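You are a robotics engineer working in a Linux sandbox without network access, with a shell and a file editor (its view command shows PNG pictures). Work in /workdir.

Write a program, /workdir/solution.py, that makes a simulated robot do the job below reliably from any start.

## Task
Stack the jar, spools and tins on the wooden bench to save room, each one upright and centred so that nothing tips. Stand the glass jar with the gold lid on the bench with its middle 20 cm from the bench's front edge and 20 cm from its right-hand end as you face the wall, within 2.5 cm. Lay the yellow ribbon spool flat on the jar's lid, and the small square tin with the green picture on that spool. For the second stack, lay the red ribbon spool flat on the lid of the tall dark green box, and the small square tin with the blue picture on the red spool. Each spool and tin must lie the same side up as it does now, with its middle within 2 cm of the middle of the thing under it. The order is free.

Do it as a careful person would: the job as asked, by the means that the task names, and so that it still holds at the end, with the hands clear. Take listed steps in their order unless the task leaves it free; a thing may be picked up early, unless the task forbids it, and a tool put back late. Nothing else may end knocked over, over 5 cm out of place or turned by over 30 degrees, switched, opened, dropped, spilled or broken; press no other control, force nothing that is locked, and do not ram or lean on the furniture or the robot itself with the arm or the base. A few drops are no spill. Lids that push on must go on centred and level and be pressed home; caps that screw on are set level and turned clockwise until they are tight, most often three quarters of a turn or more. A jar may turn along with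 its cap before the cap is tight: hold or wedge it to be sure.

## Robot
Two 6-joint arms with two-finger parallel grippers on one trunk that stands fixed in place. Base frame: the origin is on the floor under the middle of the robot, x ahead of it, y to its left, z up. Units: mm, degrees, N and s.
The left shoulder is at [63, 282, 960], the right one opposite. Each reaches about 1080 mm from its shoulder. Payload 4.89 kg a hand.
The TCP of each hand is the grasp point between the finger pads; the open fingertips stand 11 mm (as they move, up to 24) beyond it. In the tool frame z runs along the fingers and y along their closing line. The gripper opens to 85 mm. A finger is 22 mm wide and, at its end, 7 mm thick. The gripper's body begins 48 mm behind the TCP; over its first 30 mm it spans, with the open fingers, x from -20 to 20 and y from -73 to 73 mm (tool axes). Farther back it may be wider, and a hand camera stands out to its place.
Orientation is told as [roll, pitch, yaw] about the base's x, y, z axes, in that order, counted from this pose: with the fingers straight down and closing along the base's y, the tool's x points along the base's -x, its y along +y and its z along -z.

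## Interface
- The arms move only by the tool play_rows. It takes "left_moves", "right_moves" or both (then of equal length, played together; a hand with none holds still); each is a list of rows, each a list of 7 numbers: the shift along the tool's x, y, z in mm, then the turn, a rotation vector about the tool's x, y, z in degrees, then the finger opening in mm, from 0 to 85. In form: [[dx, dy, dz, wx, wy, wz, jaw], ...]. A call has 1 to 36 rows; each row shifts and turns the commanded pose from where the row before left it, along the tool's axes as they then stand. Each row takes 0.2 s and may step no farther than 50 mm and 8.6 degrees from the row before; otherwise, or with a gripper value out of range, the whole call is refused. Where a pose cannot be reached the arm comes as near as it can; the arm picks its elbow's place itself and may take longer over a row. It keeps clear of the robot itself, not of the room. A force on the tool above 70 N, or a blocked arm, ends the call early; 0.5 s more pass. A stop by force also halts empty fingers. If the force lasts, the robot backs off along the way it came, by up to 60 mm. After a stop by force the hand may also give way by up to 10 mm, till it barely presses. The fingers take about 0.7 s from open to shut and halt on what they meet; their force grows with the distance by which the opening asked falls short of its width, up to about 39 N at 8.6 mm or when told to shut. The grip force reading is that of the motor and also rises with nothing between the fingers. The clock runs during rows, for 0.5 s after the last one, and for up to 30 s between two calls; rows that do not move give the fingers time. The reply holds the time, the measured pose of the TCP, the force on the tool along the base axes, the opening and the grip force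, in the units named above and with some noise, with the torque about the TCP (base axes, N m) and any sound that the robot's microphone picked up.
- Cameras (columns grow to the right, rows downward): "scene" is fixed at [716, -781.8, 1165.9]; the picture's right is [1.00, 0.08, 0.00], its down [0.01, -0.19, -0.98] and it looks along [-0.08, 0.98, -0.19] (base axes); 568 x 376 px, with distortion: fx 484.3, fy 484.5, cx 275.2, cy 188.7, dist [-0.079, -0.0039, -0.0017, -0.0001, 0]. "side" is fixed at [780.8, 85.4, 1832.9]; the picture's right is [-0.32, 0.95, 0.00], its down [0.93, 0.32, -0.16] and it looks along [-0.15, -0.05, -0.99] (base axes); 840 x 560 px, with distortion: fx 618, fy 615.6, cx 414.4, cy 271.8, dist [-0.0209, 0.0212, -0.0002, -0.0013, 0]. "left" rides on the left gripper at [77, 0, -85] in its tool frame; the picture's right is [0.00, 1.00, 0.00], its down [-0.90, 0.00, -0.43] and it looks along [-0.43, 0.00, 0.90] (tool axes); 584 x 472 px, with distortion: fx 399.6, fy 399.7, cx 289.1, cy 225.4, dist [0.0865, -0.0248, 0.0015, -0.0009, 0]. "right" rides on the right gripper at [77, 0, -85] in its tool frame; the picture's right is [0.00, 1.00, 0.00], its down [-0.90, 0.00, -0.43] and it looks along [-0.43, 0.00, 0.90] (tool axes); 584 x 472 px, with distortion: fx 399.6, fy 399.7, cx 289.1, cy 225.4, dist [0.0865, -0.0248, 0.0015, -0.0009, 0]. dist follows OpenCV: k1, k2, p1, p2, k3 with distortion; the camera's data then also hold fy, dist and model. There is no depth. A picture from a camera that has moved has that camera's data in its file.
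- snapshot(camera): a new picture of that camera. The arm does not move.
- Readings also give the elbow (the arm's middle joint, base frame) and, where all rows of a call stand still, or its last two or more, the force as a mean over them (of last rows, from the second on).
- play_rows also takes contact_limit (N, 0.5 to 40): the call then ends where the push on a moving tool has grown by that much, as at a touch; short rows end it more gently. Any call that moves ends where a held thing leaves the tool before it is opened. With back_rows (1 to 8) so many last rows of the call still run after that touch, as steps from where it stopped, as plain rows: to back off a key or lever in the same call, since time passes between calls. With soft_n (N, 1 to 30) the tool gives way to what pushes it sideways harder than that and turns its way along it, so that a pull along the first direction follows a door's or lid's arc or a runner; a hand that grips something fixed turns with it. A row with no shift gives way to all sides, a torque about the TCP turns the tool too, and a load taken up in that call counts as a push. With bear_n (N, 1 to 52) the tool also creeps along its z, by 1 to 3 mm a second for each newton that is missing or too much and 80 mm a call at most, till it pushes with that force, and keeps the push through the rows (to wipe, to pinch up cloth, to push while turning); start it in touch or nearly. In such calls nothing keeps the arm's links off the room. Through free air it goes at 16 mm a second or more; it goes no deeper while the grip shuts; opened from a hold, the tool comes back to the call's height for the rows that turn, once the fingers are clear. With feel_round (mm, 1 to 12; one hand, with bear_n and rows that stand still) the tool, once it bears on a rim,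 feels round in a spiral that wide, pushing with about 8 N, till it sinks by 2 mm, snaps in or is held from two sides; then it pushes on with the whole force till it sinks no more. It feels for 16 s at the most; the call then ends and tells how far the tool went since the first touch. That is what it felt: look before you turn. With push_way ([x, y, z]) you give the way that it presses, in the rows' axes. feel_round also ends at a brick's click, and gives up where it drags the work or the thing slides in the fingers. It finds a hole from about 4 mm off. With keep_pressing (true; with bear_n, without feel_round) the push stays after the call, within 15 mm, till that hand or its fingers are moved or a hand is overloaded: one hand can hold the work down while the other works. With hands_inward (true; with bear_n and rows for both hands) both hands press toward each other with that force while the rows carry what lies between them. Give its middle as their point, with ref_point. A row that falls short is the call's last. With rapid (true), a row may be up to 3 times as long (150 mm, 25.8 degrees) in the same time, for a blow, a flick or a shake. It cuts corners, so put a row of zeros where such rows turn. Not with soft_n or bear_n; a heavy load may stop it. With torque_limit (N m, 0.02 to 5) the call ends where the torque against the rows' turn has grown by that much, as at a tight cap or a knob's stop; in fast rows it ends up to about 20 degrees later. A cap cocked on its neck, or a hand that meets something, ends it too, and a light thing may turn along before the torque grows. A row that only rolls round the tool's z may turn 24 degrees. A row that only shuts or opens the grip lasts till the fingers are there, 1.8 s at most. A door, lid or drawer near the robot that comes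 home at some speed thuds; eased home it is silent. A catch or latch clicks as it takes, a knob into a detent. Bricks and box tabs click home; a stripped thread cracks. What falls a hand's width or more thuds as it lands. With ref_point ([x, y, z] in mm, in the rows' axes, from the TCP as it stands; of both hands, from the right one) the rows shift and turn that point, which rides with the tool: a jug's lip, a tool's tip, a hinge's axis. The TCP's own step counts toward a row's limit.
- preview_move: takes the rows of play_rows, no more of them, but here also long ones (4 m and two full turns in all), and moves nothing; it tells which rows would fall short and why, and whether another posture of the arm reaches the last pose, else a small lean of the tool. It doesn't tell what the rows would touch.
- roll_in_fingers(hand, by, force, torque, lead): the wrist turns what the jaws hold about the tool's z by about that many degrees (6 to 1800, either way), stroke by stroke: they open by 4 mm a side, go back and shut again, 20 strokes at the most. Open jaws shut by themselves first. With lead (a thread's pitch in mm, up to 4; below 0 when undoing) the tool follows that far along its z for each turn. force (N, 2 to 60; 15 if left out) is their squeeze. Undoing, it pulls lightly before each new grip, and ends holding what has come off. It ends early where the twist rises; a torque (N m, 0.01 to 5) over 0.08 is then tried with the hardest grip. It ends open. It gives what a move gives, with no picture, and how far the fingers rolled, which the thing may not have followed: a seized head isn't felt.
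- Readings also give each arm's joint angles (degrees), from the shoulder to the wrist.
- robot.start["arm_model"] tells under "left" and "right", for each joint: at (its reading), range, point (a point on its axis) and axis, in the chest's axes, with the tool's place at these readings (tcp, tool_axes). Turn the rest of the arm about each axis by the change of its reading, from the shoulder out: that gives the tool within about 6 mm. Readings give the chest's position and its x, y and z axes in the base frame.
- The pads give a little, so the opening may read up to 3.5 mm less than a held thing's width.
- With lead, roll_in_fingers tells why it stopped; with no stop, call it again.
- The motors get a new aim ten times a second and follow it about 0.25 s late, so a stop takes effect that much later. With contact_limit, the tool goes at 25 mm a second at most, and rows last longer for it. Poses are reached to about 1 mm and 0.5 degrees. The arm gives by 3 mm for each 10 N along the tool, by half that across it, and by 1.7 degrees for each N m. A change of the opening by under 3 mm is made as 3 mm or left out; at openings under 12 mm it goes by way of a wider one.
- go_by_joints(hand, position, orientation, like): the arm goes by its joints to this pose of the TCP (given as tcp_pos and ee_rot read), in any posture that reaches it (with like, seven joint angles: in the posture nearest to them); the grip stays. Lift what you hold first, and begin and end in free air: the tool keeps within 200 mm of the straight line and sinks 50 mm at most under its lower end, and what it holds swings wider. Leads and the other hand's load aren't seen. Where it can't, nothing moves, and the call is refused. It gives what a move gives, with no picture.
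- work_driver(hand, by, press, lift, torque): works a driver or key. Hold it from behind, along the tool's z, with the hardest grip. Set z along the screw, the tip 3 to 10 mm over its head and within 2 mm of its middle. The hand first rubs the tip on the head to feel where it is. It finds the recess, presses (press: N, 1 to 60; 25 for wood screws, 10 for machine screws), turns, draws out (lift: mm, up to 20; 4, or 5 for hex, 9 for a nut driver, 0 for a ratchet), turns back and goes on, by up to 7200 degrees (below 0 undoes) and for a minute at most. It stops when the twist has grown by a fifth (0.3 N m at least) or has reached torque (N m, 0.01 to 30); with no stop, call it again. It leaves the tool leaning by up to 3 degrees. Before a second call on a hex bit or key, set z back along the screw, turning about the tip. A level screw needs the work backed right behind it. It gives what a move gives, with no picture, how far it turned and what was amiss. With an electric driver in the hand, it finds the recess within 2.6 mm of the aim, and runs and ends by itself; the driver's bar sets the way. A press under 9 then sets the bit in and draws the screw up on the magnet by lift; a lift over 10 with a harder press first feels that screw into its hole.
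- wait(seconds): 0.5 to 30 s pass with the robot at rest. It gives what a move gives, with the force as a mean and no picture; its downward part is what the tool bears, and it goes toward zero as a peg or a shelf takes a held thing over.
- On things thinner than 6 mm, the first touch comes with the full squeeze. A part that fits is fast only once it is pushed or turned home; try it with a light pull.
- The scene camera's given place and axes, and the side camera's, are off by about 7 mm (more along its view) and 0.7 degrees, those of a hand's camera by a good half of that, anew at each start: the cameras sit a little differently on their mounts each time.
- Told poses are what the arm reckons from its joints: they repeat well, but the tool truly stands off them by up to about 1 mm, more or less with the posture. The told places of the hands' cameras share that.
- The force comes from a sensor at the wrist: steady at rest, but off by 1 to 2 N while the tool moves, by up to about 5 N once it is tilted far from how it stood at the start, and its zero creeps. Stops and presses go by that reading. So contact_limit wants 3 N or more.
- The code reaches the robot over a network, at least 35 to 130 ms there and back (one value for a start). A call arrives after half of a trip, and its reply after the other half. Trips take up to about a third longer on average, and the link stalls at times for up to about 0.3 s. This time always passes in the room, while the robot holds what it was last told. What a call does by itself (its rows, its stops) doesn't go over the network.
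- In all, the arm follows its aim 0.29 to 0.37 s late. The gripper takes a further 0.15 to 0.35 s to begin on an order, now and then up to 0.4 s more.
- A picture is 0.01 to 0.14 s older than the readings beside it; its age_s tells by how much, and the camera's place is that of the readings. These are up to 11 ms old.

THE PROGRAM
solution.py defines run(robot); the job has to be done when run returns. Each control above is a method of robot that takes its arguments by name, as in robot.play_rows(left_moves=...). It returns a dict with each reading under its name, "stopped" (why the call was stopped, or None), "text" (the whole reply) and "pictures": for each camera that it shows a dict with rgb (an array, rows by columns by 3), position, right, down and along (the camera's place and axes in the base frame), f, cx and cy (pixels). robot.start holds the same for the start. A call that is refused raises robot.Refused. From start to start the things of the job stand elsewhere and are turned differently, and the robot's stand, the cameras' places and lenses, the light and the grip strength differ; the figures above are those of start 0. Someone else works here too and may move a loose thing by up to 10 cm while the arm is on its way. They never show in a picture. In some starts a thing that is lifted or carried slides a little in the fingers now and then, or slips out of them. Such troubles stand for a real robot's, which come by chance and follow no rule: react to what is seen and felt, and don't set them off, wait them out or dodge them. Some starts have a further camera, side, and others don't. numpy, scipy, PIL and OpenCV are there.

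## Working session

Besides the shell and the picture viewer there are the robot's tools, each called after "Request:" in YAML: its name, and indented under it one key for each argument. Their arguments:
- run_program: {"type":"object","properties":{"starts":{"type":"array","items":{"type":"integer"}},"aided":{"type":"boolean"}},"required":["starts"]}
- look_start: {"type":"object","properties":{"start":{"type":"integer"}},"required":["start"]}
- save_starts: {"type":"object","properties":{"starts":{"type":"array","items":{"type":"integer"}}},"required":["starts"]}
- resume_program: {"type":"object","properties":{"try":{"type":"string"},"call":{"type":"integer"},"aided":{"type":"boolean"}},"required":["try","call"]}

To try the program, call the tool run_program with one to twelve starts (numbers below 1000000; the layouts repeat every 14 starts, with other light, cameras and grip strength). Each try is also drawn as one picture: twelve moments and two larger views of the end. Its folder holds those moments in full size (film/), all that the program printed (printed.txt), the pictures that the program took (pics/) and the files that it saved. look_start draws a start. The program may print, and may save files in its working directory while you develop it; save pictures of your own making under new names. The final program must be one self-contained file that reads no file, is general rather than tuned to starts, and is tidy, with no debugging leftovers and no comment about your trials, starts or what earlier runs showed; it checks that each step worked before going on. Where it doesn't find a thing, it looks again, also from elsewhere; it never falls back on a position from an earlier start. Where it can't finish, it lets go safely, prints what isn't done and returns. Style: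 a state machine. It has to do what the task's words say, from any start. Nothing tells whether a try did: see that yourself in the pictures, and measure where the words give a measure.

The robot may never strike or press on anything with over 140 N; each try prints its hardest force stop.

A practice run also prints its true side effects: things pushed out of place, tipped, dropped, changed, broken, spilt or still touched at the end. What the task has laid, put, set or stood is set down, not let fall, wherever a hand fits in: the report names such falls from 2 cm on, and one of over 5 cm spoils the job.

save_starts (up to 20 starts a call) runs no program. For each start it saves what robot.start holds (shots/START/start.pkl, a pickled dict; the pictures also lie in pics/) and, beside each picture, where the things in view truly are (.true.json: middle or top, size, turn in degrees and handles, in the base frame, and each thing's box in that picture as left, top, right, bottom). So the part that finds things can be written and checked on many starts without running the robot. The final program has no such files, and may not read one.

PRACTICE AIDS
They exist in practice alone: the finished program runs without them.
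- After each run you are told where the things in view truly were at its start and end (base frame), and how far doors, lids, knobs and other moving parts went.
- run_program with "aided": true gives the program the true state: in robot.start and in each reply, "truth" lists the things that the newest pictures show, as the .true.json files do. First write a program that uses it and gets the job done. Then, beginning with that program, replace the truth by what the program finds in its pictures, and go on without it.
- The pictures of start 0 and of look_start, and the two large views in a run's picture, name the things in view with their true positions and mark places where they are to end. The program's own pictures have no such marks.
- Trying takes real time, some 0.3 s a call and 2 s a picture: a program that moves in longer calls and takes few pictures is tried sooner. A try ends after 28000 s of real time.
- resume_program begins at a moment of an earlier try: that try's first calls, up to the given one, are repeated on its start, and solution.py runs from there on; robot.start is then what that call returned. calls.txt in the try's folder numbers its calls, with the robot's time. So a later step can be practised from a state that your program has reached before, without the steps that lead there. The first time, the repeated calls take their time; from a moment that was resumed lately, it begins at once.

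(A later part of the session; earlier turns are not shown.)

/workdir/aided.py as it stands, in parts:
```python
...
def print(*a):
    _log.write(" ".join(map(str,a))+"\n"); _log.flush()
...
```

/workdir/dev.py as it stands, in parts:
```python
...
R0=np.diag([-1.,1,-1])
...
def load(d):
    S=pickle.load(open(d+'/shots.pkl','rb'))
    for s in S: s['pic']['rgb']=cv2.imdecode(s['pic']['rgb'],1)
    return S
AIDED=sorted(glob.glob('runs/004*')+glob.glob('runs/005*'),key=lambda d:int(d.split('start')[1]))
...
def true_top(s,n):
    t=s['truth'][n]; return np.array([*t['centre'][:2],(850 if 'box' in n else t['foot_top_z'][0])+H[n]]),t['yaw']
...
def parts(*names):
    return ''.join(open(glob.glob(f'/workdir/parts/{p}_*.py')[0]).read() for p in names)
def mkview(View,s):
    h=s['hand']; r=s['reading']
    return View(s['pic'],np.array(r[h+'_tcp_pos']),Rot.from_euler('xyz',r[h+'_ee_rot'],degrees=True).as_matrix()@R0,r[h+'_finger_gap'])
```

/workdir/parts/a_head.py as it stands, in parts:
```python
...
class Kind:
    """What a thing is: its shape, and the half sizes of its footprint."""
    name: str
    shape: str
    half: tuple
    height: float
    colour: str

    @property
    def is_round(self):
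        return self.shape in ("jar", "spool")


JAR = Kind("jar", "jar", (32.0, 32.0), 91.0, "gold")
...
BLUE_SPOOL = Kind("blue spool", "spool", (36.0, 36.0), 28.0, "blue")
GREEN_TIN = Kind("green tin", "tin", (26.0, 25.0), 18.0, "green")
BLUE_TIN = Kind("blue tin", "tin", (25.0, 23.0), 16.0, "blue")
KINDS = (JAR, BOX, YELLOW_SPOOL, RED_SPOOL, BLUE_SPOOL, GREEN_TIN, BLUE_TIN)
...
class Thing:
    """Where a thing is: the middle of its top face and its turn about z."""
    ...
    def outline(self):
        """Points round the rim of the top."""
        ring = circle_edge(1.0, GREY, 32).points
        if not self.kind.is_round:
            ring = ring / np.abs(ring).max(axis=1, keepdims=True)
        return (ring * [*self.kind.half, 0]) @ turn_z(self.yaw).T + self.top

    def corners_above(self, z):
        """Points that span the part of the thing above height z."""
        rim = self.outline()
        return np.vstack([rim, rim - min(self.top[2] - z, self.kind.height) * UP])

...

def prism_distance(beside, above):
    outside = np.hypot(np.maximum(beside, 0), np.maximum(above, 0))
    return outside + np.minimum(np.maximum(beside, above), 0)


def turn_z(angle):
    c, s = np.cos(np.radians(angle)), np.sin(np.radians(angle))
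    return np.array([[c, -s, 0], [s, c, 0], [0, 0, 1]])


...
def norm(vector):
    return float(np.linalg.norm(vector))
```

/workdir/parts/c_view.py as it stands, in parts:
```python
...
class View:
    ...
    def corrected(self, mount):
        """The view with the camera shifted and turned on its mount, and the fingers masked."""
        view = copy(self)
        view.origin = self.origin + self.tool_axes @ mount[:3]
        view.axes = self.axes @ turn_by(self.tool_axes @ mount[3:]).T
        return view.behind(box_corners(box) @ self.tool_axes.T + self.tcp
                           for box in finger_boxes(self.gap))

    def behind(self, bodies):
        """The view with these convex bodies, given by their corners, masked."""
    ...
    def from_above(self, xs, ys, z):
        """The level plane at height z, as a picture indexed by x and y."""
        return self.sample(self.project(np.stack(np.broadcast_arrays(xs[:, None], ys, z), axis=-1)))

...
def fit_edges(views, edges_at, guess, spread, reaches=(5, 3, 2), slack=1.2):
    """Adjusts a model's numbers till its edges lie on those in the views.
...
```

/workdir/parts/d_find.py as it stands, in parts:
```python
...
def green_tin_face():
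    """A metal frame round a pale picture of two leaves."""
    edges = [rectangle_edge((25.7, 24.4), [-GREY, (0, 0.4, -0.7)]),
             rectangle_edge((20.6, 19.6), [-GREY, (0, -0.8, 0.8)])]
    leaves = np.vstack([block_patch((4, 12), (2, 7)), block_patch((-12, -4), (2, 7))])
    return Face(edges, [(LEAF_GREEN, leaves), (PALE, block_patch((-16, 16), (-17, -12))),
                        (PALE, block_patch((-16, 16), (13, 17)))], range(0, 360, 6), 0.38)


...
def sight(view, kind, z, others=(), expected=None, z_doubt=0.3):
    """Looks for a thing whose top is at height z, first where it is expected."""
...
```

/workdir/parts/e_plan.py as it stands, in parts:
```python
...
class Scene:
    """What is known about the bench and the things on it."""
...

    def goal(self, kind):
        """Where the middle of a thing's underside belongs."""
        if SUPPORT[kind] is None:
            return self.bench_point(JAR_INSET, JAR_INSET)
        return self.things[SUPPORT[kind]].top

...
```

View /workdir/view/a.png

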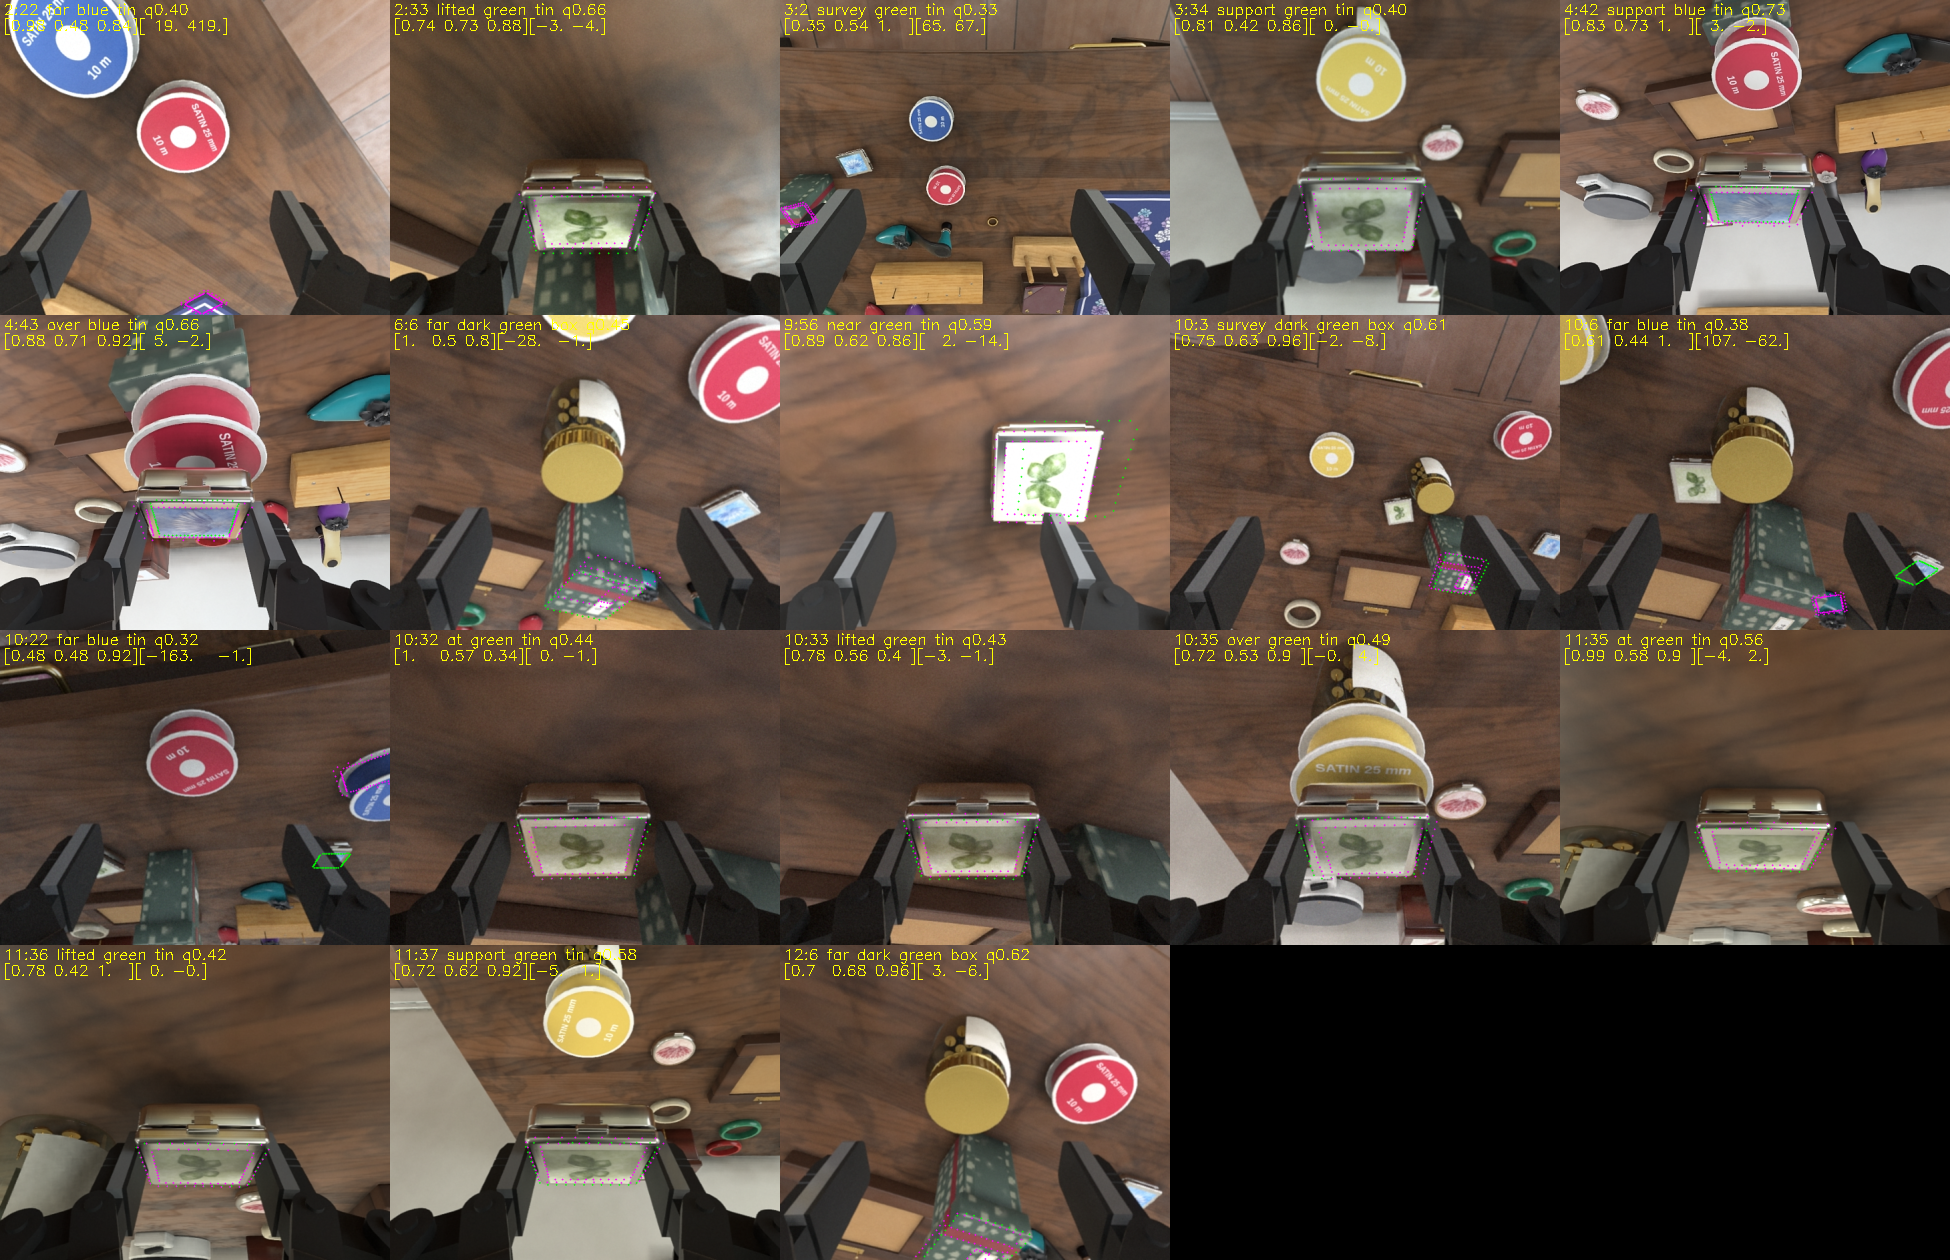

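```bash
cd /workdir && cat > t_slide.py <<'EOF'
from dev import *
for d in AIDED:
    S=load(d); base=None
    for s in S:
        w=s['tag'].split(' ',1)
        if w[0] not in('at','lifted','support','over'): continue
        h=s['hand']; r=s['reading']; A=Rot.from_euler('xyz',r[h+'_ee_rot'],degrees=True).as_matrix()@R0
        rel=(np.array(s['truth'][w[1]]['centre'])-r[h+'_tcp_pos'])@A
        if w[0]=='at': base=rel; shown=False
        elif np.abs(rel-base).max()>3 and (w[0]=='over' or r[h+'_finger_gap']<40): print(d[9:],s['tag'],'tool',(rel-base).round(),'world',(A@(rel-base)).round(),'tilt',s['truth'][w[1]]['tilt'],'gap',r[h+'_finger_gap'])
EOF
python3 t_slide.py; grep -h -A3 LOST runs/00[45]*/log.txt | cut -c1-220 | head -40
```

```text
start3 over blue tin tool [2. 0. 5.] world [-0.  0. -6.] tilt 2 gap 45.9
start4 over blue tin tool [ 2. -0.  4.] world [ 0. -0. -4.] tilt 3 gap 46.0
start9 support green tin tool [ 4. 16. 57.] world [  1.  16. -57.] tilt 0 gap 32.4
start9 over green tin tool [-61. 285. 200.] world [  31.  296. -190.] tilt 0 gap 0.0
start9 support green tin tool [37. 32. 99.] world [ -29.   26. -103.] tilt 0 gap 0.0
start9 support green tin tool [ 9. 31. 79.] world [ -8.  31. -79.] tilt 0 gap 13.2
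start9 over blue tin tool [2. 1. 5.] world [ 0.  1. -6.] tilt 2 gap 46.0
start12 support green tin tool [ 40.  -4. 113.] world [  -5.    9. -120.] tilt 0 gap 33.2
start12 over green tin tool [166.  -4. 216.] world [ -22.  102. -252.] tilt 0 gap 0.0
start12 support blue tin tool [22.  2. 48.] world [  0.   9. -52.] tilt 0 gap 22.8
start12 lifted blue tin tool [ 4. -0. 15.] world [ -1.   0. -15.] tilt 0 gap 38.8
start12 support blue tin tool [ 5. -1. 15.] world [ -2.   0. -15.] tilt 0 gap 34.8
start12 over blue tin tool [241. -37. 107.] world [ -56.  201. -166.] tilt 0 gap 0.0
start13 support jar tool [-70.  48.  58.] world [ 61.  60. -57.] tilt 90 gap 6.5
start13 over jar tool [3. 1. 0.] world [-3.  1. -1.] tilt 90 gap 65.3
start13 over yellow spool tool [-0.  1. 15.] world [  1.   1. -15.] tilt 1 gap 70.3
start13 over red spool tool [ 1. -1.  5.] world [ 0. -1. -5.] tilt 1 gap 70.3
   LOST
  lost      t112.2 gap 84.7 F [1.6, 0.4, 0.3] rel [155.4  -5.4 190.9] c [801.0, -137.0, 855.0] tilt 0 yaw -93.0  []
green tin right Pose(at=array([ 801.19548524, -133.26991951,  875.36345889]), yaw=np.float64(-93.0), tilt=15) Pose(at=array([ 815.27484538, -230.27374812,  994.36345889]), yaw=np.float64(4.20290455558022), tilt=15) 66
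  at        t118.5 gap 65.9 F [0.7, 0.4, 0.1] rel [ 2.  -0.5 20.8] c [801.0, -137.0, 855.0] tilt 0 yaw -93.0  []
--
   LOST
  lost      t154.9 gap 85.1 F [-0.6, 0.3, 0.1] rel [ 62.5   0.7 216.3] c [828.0, 371.0, 855.0] tilt 0 yaw 95.0  []
blue tin left Pose(at=array([827.63545946, 375.16671745, 876.03330599]), yaw=np.float64(-85.00000000000001), tilt=15) Pose(at=array([ 865.85862584,  170.58604115, 1013.03330599]), yaw=np.float64(-8.0543823763455), tilt=1
  at        t160.5 gap 61.9 F [-0.9, 1.2, 1.0] rel [ 1.4  0.5 21.2] c [828.0, 371.0, 855.0] tilt 0 yaw 95.0  []
--
   LOST
  lost      t169.5 gap 85.1 F [-1.0, 0.1, 0.9] rel [251.9 -38.9 164. ] c [814.0, 370.0, 855.0] tilt 0 yaw 94.0  []
blue tin left Pose(at=array([814.29176577, 365.82755505, 876.03330599]), yaw=np.float64(94.00000000000001), tilt=15) Pose(at=array([ 865.86144209,  166.60560926, 1013.03330599]), yaw=np.float64(-8.325198138492608), tilt=
  at        t181.9 gap 62.3 F [0.1, 0.2, 0.6] rel [ 0.8  0.1 21.2] c [814.0, 370.0, 855.0] tilt 0 yaw 94.0  []
--
   LOST
  lost      t28.7 gap 85.2 F [-0.9, 0.5, 0.6] rel [-71.1  45.4 198.5] c [853.0, -87.0, 881.0] tilt 91 yaw 88.0  []
jar right Pose(at=array([853., -87., 899.]), yaw=np.float64(13.821104615609501), tilt=8) Pose(at=array([ 820., -330.,  908.]), yaw=np.float64(-3.324204369302155), tilt=8) 80
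  at        t35.3 gap 80.4 F [-0.5, 0.1, 0.8] rel [ 1.9 -1.1 17.5] c [853.0, -87.0, 881.0] tilt 91 yaw 88.0  []
--
   LOST
  lost      t116.0 gap 85.2 F [-0.8, 0.1, 0.2] rel [-58.4 284.9 234.6] c [851.0, -50.0, 855.0] tilt 0 yaw 18.0  []
green tin right Pose(at=array([849.15560289, -50.59928095, 874.5643874 ]), yaw=np.float64(17.999999999999993), tilt=8) Pose(at=array([ 819.06394936, -329.88754425,  993.5643874 ]), yaw=np.float64(-3.324297335905681), til
  at        t122.9 gap 66.4 F [-0.3, -0.7, 0.1] rel [ 0.5 -0.9 20.2] c [851.0, -50.0, 855.0] tilt 0 yaw 18.0  []
--
   LOST
  lost      t130.3 gap 84.8 F [-0.7, 0.2, -0.1] rel [ 52.4  30.7 219.6] c [817.0, -111.0, 855.0] tilt 0 yaw -3.0  []
green tin right Pose(at=array([ 817.        , -111.        ,  873.24019137]), yaw=np.float64(-3.0000000000000053), tilt=0) Pose(at=array([ 821.        , -330.        ,  992.24019137]), yaw=np.float64(-3.324297335905681),
  at        t135.8 gap 66.0 F [-0.3, -0.3, 1.1] rel [ 0.2 -0.  18.5] c [817.0, -111.0, 855.0] tilt 0 yaw -3.0  []
--
   LOST
  lost      t143.1 gap 85.2 F [0.0, -0.8, 0.2] rel [  9.6  30.1 224.8] c [815.0, -119.0, 855.0] tilt 0 yaw -10.0  []
green tin right Pose(at=array([ 815.        , -119.        ,  873.24019137]), yaw=np.float64(-10.000000000000005), tilt=0) Pose(at=array([ 821.        , -330.        ,  992.24019137]), yaw=np.float64(-3.324297335905681),
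   MOVED green tin [815.0, -119.0, 855.0] -> [806.0, -66.0, 855.0] -10.0 0 at near green tin 146.4 [ 480.7  480.1 1151. ] [ 815.1 -118.8  904.8]
```

```bash
cd /workdir && cat > parts/e_bench.py <<'EOF'
# ---------------------------------------------------------- finding the bench

def grain(view, xs, ys, z):
    """The fine pattern of a level plane, evened out in contrast; 0 where it is not in view."""
    colours, visible = view.from_above(xs, ys, z)
    shade = np.log(colours.sum(axis=2) + 20)
    fine = cv2.GaussianBlur(shade, (0, 0), 0.8) - cv2.GaussianBlur(shade, (0, 0), 2.0)
    fine /= np.sqrt(cv2.GaussianBlur(fine ** 2, (0, 0), 3.0) + 1e-6)
    visible = cv2.erode(visible.astype(np.uint8), np.ones((5, 5)))
    return fine * visible, visible.astype(np.float32)


def agreement(views, xs, ys, z):
    """For each cell of a level plane: how well pairs of views agree on it, summed, and how many pairs see it."""
    grains, visibles = map(np.array, zip(*(grain(view, xs, ys, z) for view in views)))
    return [(part.sum(axis=0) ** 2 - (part ** 2).sum(axis=0)) / 2 for part in (grains, visibles)]


def ground_grid(views, cell):
    """Places that span what the views look at."""
    eyes = np.array([view.origin[:2] for view in views])
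    low, high = eyes.min(axis=0) - [50, 300], eyes.max(axis=0) + [450, 300]
    return np.arange(low[0], high[0], cell), np.arange(low[1], high[1], cell)


def find_level(views):
    """The height of the plane on which the views show the same wood grain, or None."""
    xs, ys = ground_grid(views, 3.0)
    highest = min(view.origin[2] for view in views) - 220

    def likeness(levels):
        return np.array([total.sum() / (pairs.sum() + 1000)
                         for total, pairs in (agreement(views, xs, ys, z) for z in levels)])

    levels = np.arange(highest - 440, highest, 8.0)
    levels = levels[likeness(levels).argmax()] + np.arange(-6.0, 6.1, 1.0)
    scores = likeness(levels)
    return float(levels[scores.argmax()]) if scores.max() > 0.1 else None


def find_corner(views, level):
    """The bench's front right corner and its turn, or None.

    Only on the bench do the views agree at its level; the floor beyond shifts between them.
    """
    cell = 2.0
    xs, ys = ground_grid(views, cell)
    total, pairs = agreement(views, xs, ys, level)
    likeness = total / np.maximum(pairs, 1)
    seen = pairs > 0
    typical = np.percentile(cv2.blur(likeness, (25, 25))[seen], 80)
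    votes = ((likeness - typical / 2) * seen).astype(np.float32)
    middle = np.array([xs.mean(), ys.mean()])
    best = None
    for yaw in np.arange(-12, 12.1, 1.0):
        turned = ndimage.rotate(votes, -yaw, reshape=False, order=1)
        beyond = turned[::-1, ::-1].cumsum(axis=0).cumsum(axis=1)[::-1, ::-1]
        i, j = np.unravel_index(beyond.argmax(), beyond.shape)
        if best is None or beyond[i, j] > best[0]:
            best = beyond[i, j], middle + turn_z(yaw)[:2, :2] @ ([xs[i], ys[j]] - middle), yaw
    return best[1], best[2], likeness, typical


EOF
mv parts/f_motion.py parts/g_motion.py; mv parts/e_plan.py parts/f_plan.py
cat > t_bench.py <<'EOF'
from dev import *
import time
exec(parts(*'abcde'))
cal=pickle.load(open('padcal.pkl','rb')); ims=[]
for d in AIDED:
    S=load(d); V=[mkview(View,s).corrected(cal[d,s['hand']]) for s in S[:6]]
    t=time.time(); z=find_level(V); t1=time.time()-t
    c,yaw,L,ty=find_corner(V,z); true=np.array(S[5]['truth']['dark green box']['centre'][:2])-[250,600]
    print(d,z,(c-true).round(1),yaw,round(ty,2),round(t1,1),round(time.time()-t,1))
    ims.append(np.clip(128+100*cv2.GaussianBlur(L,(0,0),1.5),0,255).astype(np.uint8))
h=min(i.shape[0] for i in ims); w=min(i.shape[1] for i in ims); ims=[i[:h,:w] for i in ims]
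cv2.imwrite('view/a.png',np.vstack([np.hstack(ims[i:i+2]) for i in range(0,8,2)]))
EOF
python3 t_bench.py
```

```text
runs/004_start0 850.9997808689277 [-4.  -5.4] 0.0 0.67 3.0 3.3
runs/004_start1 851.2998693578661 [  5.5 -11.2] 1.0 0.64 2.2 2.4
runs/005_start2 852.4178284330198 [-6. -0.] 0.0 0.62 2.3 2.6
runs/005_start3 851.8086404914366 [-4.2  0.1] 0.0 0.79 2.4 2.7
runs/005_start4 848.641835349524 [10.6 -3.7] 1.0 0.77 2.3 2.6
runs/005_start5 848.0496989170508 [-4.4 -5.2] 0.0 0.63 2.4 2.7
runs/005_start6 851.8703180720568 [-3.5 -1.1] 0.0 0.61 2.5 2.7
runs/005_start7 850.3358112775634 [-6.5 -3.4] 0.0 0.76 2.6 2.9
runs/005_start8 852.1990722574328 [-4.7 -1.1] 0.0 0.78 2.6 2.8
runs/005_start9 851.4793644198016 [17.2 -1.4] 2.0 0.82 2.5 2.8
runs/005_start10 852.8567524191262 [ 0.4 -2.7] 0.0 0.61 2.5 2.7
runs/005_start11 849.8374812430695 [-4.1 -1.1] 0.0 0.79 2.5 2.7
runs/005_start12 851.9264595079653 [-3.  -5.9] 0.0 0.69 2.6 2.8
runs/005_start13 849.5303278684441 [8.4 2.6] 1.0 0.72 2.7 2.9
```

View /workdir/view/a.png

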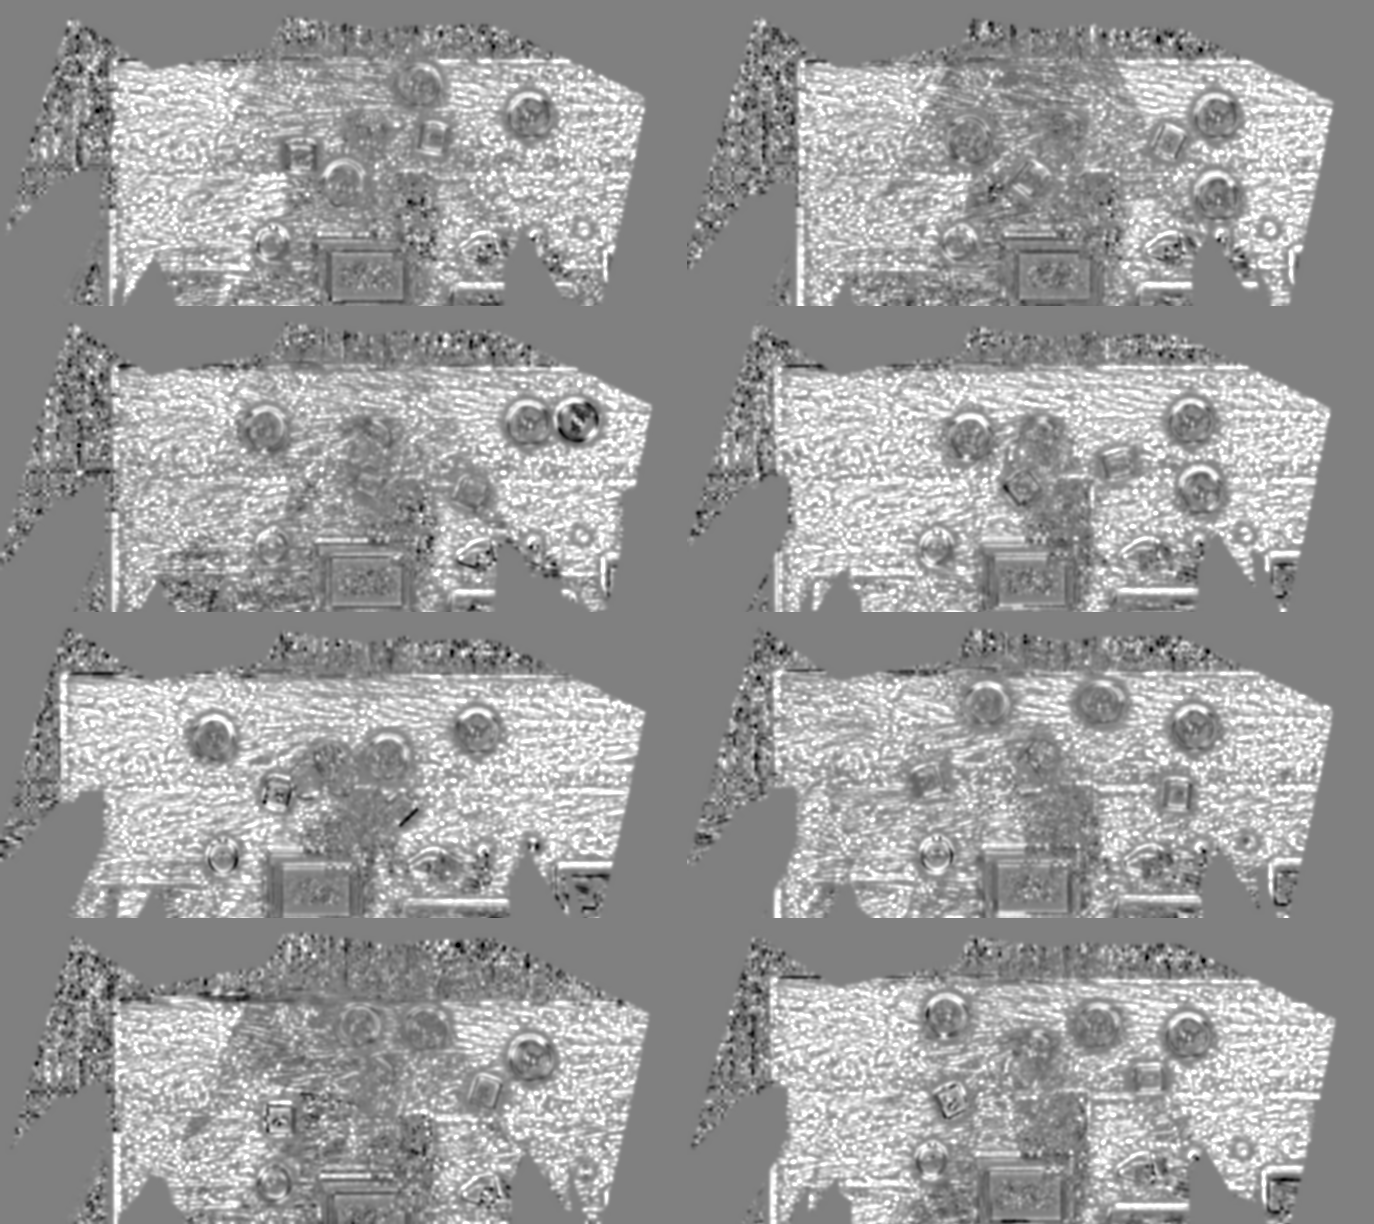

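```bash
cd /workdir && cat > t_z.py <<'EOF'
from dev import *
exec(parts(*'abcd'))
cal=pickle.load(open('padcal.pkl','rb')); Z={}
for d in AIDED:
    S=load(d)
    for i,s in enumerate(S):
        w=s['tag'].split(' ',1)
        if w[0]!='near' or s['truth'][w[1]]['tilt']>3: continue
        k=[k for k in KINDS if k.name==w[1]][0]; top,yaw=true_top(s,k.name)
        if norm(true_top(S[i-1],k.name)[0]-top)>1: continue
        vs=[mkview(View,x).corrected(cal[d,s['hand']]) for x in(S[i-1],s)]
        f=sight(vs[1],k,top[2]+2,[],top,5)
        x,_,_=fit_edges(vs,FACES[k].edges_at,[*f.thing.top,f.thing.yaw],[5,5,5,5],(4,3,2))
        Z.setdefault(k.name,[]).append((f.thing.top[2]-top[2],x[2]-top[2],*(x[:2]-top[:2])))
for k,a in Z.items(): print(k,np.mean(a,0).round(2),np.std(a,0).round(2),np.abs(a).max(0).round(1))
EOF
python3 t_z.py
```

```text
jar [-0.14  0.07 -0.16 -0.16] [0.57 0.77 0.79 0.45] [1.1 1.7 1.4 0.9]
yellow spool [ 0.4   0.76 -0.57 -0.33] [0.42 0.78 0.76 0.52] [1.2 2.5 2.  1.3]
red spool [ 0.15  0.48 -0.17 -0.2 ] [0.57 0.63 0.67 0.49] [1.2 2.2 1.6 1.1]
green tin [-0.91 -0.85 -0.35 -0.28] [0.54 0.61 0.78 0.79] [2.1 1.9 1.7 2.3]
blue tin [-0.41 -0.13  0.28 -0.33] [0.53 0.49 0.69 0.55] [1.3 1.2 1.6 1.1]
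```

```bash
cd /workdir && cat > parts/e_bench.py <<'EOF'
# ---------------------------------------------------------- finding the bench

def grain(view, xs, ys, z):
    """The fine pattern of a level plane, evened out in contrast; 0 where it is not in view."""
    colours, visible = view.from_above(xs, ys, z)
    shade = np.log(colours.sum(axis=2) + 20)
    fine = cv2.GaussianBlur(shade, (0, 0), 0.8) - cv2.GaussianBlur(shade, (0, 0), 2.0)
    fine /= np.sqrt(cv2.GaussianBlur(fine ** 2, (0, 0), 3.0) + 1e-6)
    visible = cv2.erode(visible.astype(np.uint8), np.ones((5, 5)))
    return fine * visible, visible.astype(np.float32)


def agreement(views, xs, ys, z):
    """For each cell of a level plane: the summed agreement of all pairs of views, and their number."""
    grains, visibles = map(np.array, zip(*(grain(view, xs, ys, z) for view in views)))
    return [(part.sum(axis=0) ** 2 - (part ** 2).sum(axis=0)) / 2 for part in (grains, visibles)]


def ground_grid(views, cell):
    """Places that span what the views look at."""
    eyes = np.array([view.origin[:2] for view in views])
    low, high = eyes.min(axis=0) - [50, 300], eyes.max(axis=0) + [480, 300]
    return np.arange(low[0], high[0], cell), np.arange(low[1], high[1], cell)


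def find_level(views):
    """The height of the plane on which one camera's views show the same wood grain, or None."""
    xs, ys = ground_grid(views, 3.0)
    highest = min(view.origin[2] for view in views) - 220

    def likeness(levels):
        return np.array([total.sum() / (pairs.sum() + 1000)
                         for total, pairs in (agreement(views, xs, ys, z) for z in levels)])

    levels = np.arange(highest - 440, highest, 6.0)
    levels = levels[likeness(levels).argmax()] + np.arange(-5.0, 5.1, 1.0)
    scores = likeness(levels)
    return float(levels[scores.argmax()]) if scores.max() > 0.1 else None


def find_corner(views, level):
    """The bench's front right corner and the bench's turn, or None.

    Only on the bench do the views agree at its level; the floor beyond shifts between them.
    """
    xs, ys = ground_grid(views, 2.0)
    total, pairs = agreement(views, xs, ys, level)
    seen = pairs > 0
    likeness = total / np.maximum(pairs, 1)
    typical = np.percentile(cv2.blur(likeness, (25, 25))[seen], 80)
    votes = (likeness - typical / 2) * seen
    middle = np.array([xs.mean(), ys.mean()])
    options = []
    for yaw in np.arange(-12, 12.1, 0.5):
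        turned = ndimage.rotate(votes, -yaw, reshape=False, order=1)
        beyond = turned[::-1, ::-1].cumsum(axis=0).cumsum(axis=1)[::-1, ::-1]
        options.append((beyond.max(), yaw, *np.unravel_index(beyond.argmax(), beyond.shape)))
    _, yaw, i, j = max(options)
    turned = ndimage.rotate(votes, -yaw, reshape=False, order=1) / (typical / 2)
    front_strip, end_strip = turned[max(i - 15, 0):i, j:j + 125], turned[i:i + 125, max(j - 15, 0):j]
    if max(front_strip.sum(), end_strip.sum()) > -400 or turned[i:i + 60, j:j + 60].sum() < 900:
        return None
    # The edge itself agrees between the views, which widens the bench by about a cell.
    corner = np.array([xs[i + 1], ys[j + 1]])
    return middle + turn_z(yaw)[:2, :2] @ (corner - middle), yaw


def unlike_wood(view, xs, ys, z, wood):
    """Where a level plane is seen in a colour other than the wood's, and where it is seen at all."""
    colours, visible = view.from_above(xs, ys, z)
    ratio = np.log((colours + 8) / (wood + 8))
    return (np.ptp(ratio, axis=2) > 0.3) | (np.abs(ratio.mean(axis=2)) > 0.55), visible


def find_clutter(scene, views):
    """Blocks that cover whatever else stands on the bench: where no view sees wood."""
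    cell, tile, layer = 5.0, 8, 15.0
    views = [view.behind(thing.corners_above(scene.level) for thing in scene.things.values()) for view in views]
    xs, ys = ground_grid(views, cell)
    on_bench = scene.inset(np.stack(np.meshgrid(xs, ys, indexing="ij"), axis=-1)) > 10
    floors = [view.from_above(xs, ys, scene.level) for view in views]
    woods = [np.median(colours[visible & on_bench], axis=0) for colours, visible in floors]
    filled, heights = on_bench, np.zeros(on_bench.shape)
    for height in np.arange(layer / 2, 6 * layer, layer):
        odd, visible = map(np.array, zip(*(unlike_wood(view, xs, ys, scene.level + height, wood)
                                           for view, wood in zip(views, woods))))
        filled = ndimage.binary_opening(filled & (odd | ~visible).all(axis=0) & (visible.sum(axis=0) >= 2))
        heights += layer * filled
    blocks = []
    for i, j in product(range(0, len(xs), tile), range(0, len(ys), tile)):
        part = heights[i:i + tile, j:j + tile]
        if part.any():
            places = np.argwhere(part) * cell + [xs[i], ys[j]]
            half = np.ptp(places, axis=0) / 2 + cell
            middle = places.min(axis=0) + half - cell
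            blocks.append(block([*middle, scene.level + part.max()], half, part.max()))
    return blocks


EOF
python3 - <<'EOF'
p='/workdir/parts/a_head.py'; s=open(p).read()
s=s.replace('''def prism_distance(''','''def block(top, half, height):
    """Something that is merely in the way."""
    return Thing(Kind("obstacle", "box", tuple(half), height), np.array(top, float))


def prism_distance(''')
s=s.replace("    height: float\n    colour: str\n","    height: float\n")
import re
s=re.sub(r', "(gold|dark green|yellow|red|blue|green)"\)\n',')\n',s)
s=s.replace("(26.0, 25.0), 18.0","(26.0, 25.0), 18.3")
open(p,'w').write(s)
p='/workdir/parts/f_plan.py'; s=open(p).read()
s=s.replace('''    def goal(self, kind):''','''    def inset(self, places):
        """How far places lie inside the bench's front edge and right-hand end."""
        return ((places[..., :2] - self.corner) @ turn_z(self.bench_yaw)[:2, :2]).min(axis=-1)

    def goal(self, kind):''')
open(p,'w').write(s)
p='/workdir/parts/d_find.py'; s=open(p).read()
s=s.replace("(25.7, 24.4)","(25.5, 24.2)").replace("(20.6, 19.6)","(20.4, 19.4)")
open(p,'w').write(s)
EOF
cat > t_bench.py <<'EOF'
from dev import *
import time
exec(parts(*'abcdef'))
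cal=pickle.load(open('padcal.pkl','rb')); ims=[]
for d in AIDED:
    S=load(d); V=[mkview(View,s).corrected(cal[d,s['hand']]) for s in S[:6]]
    t=time.time(); zs=[find_level(V[k::2]) for k in(0,1)]; t1=time.time()-t; z=np.mean(zs)
    r=find_corner(V[1::2],zs[1]); true=np.array(S[5]['truth']['dark green box']['centre'][:2])-[250,600]
    sc=Scene(z,*(r or (true,0)),{k:Thing(k,*true_top(S[5],k.name)) for k in KINDS})
    B=find_clutter(sc,V)
    print(d,np.round(zs,1),r and ((sc.goal(JAR)[:2]-true-200).round(1),r[1]),len(B),round(t1,1),round(time.time()-t,1))
    xs,ys=np.arange(560,1150,2.),np.arange(-600,700,2.)
    P=[v.from_above(xs,ys,z) for v in V]; im=(sum(c*m[...,None] for c,m in P)/np.maximum(sum(m for c,m in P),1)[...,None]).astype(np.uint8)[...,::-1].copy()
    for b in B:
        h=b.kind.height; cv2.polylines(im,[((b.outline()[:,1::-1]-[ys[0],xs[0]])/2).astype(np.int32)],True,(0,int(255-h*2.8),int(h*2.8)))
    ims.append(im)
cv2.imwrite('view/a.png',np.vstack([np.hstack(ims[i:i+3]) for i in range(0,12,3)]))
EOF
python3 t_bench.py
```

```text
runs/004_start0 [852.3 852. ] (array([5.8, 0.4]), np.float64(-1.5)) 30 3.3 3.8
runs/004_start1 [852.2 851.3] (array([ 7.3, -2.1]), np.float64(0.0)) 22 2.3 2.8
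runs/005_start2 [854.6 848.4] (array([-4., -0.]), np.float64(0.0)) 24 2.3 2.9
runs/005_start3 [850.8 850.5] (array([9.8, 2.1]), np.float64(0.0)) 52 2.4 2.9
runs/005_start4 [848.6 848.1] (array([3.7, 1.4]), np.float64(0.5)) 36 2.3 2.9
runs/005_start5 [849.3 851. ] (array([ 3.6, -1.2]), np.float64(0.0)) 37 2.3 2.8
runs/005_start6 [854.5 849.9] (array([-3.5,  0.9]), np.float64(0.0)) 17 2.4 2.9
runs/005_start7 [851.3 851.9] (array([ 3.5, -1.4]), np.float64(0.0)) 33 2.4 2.9
runs/005_start8 [852.2 851.6] (array([-2.7,  0.9]), np.float64(0.0)) 37 2.3 2.8
runs/005_start9 [850.  850.5] (array([5.6, 2.6]), np.float64(0.0)) 42 2.3 2.8
runs/005_start10 [853.2 849.9] (array([ 2.4, -0.7]), np.float64(0.0)) 27 2.3 2.9
runs/005_start11 [849.9 849.8] (array([9.9, 0.9]), np.float64(0.0)) 38 2.2 2.7
runs/005_start12 [852.9 852.9] (array([ 7. , -1.9]), np.float64(0.0)) 28 2.5 3.0
runs/005_start13 [849.5 850.5] (array([0.7, 5.8]), np.float64(0.0)) 37 2.4 3.0
```

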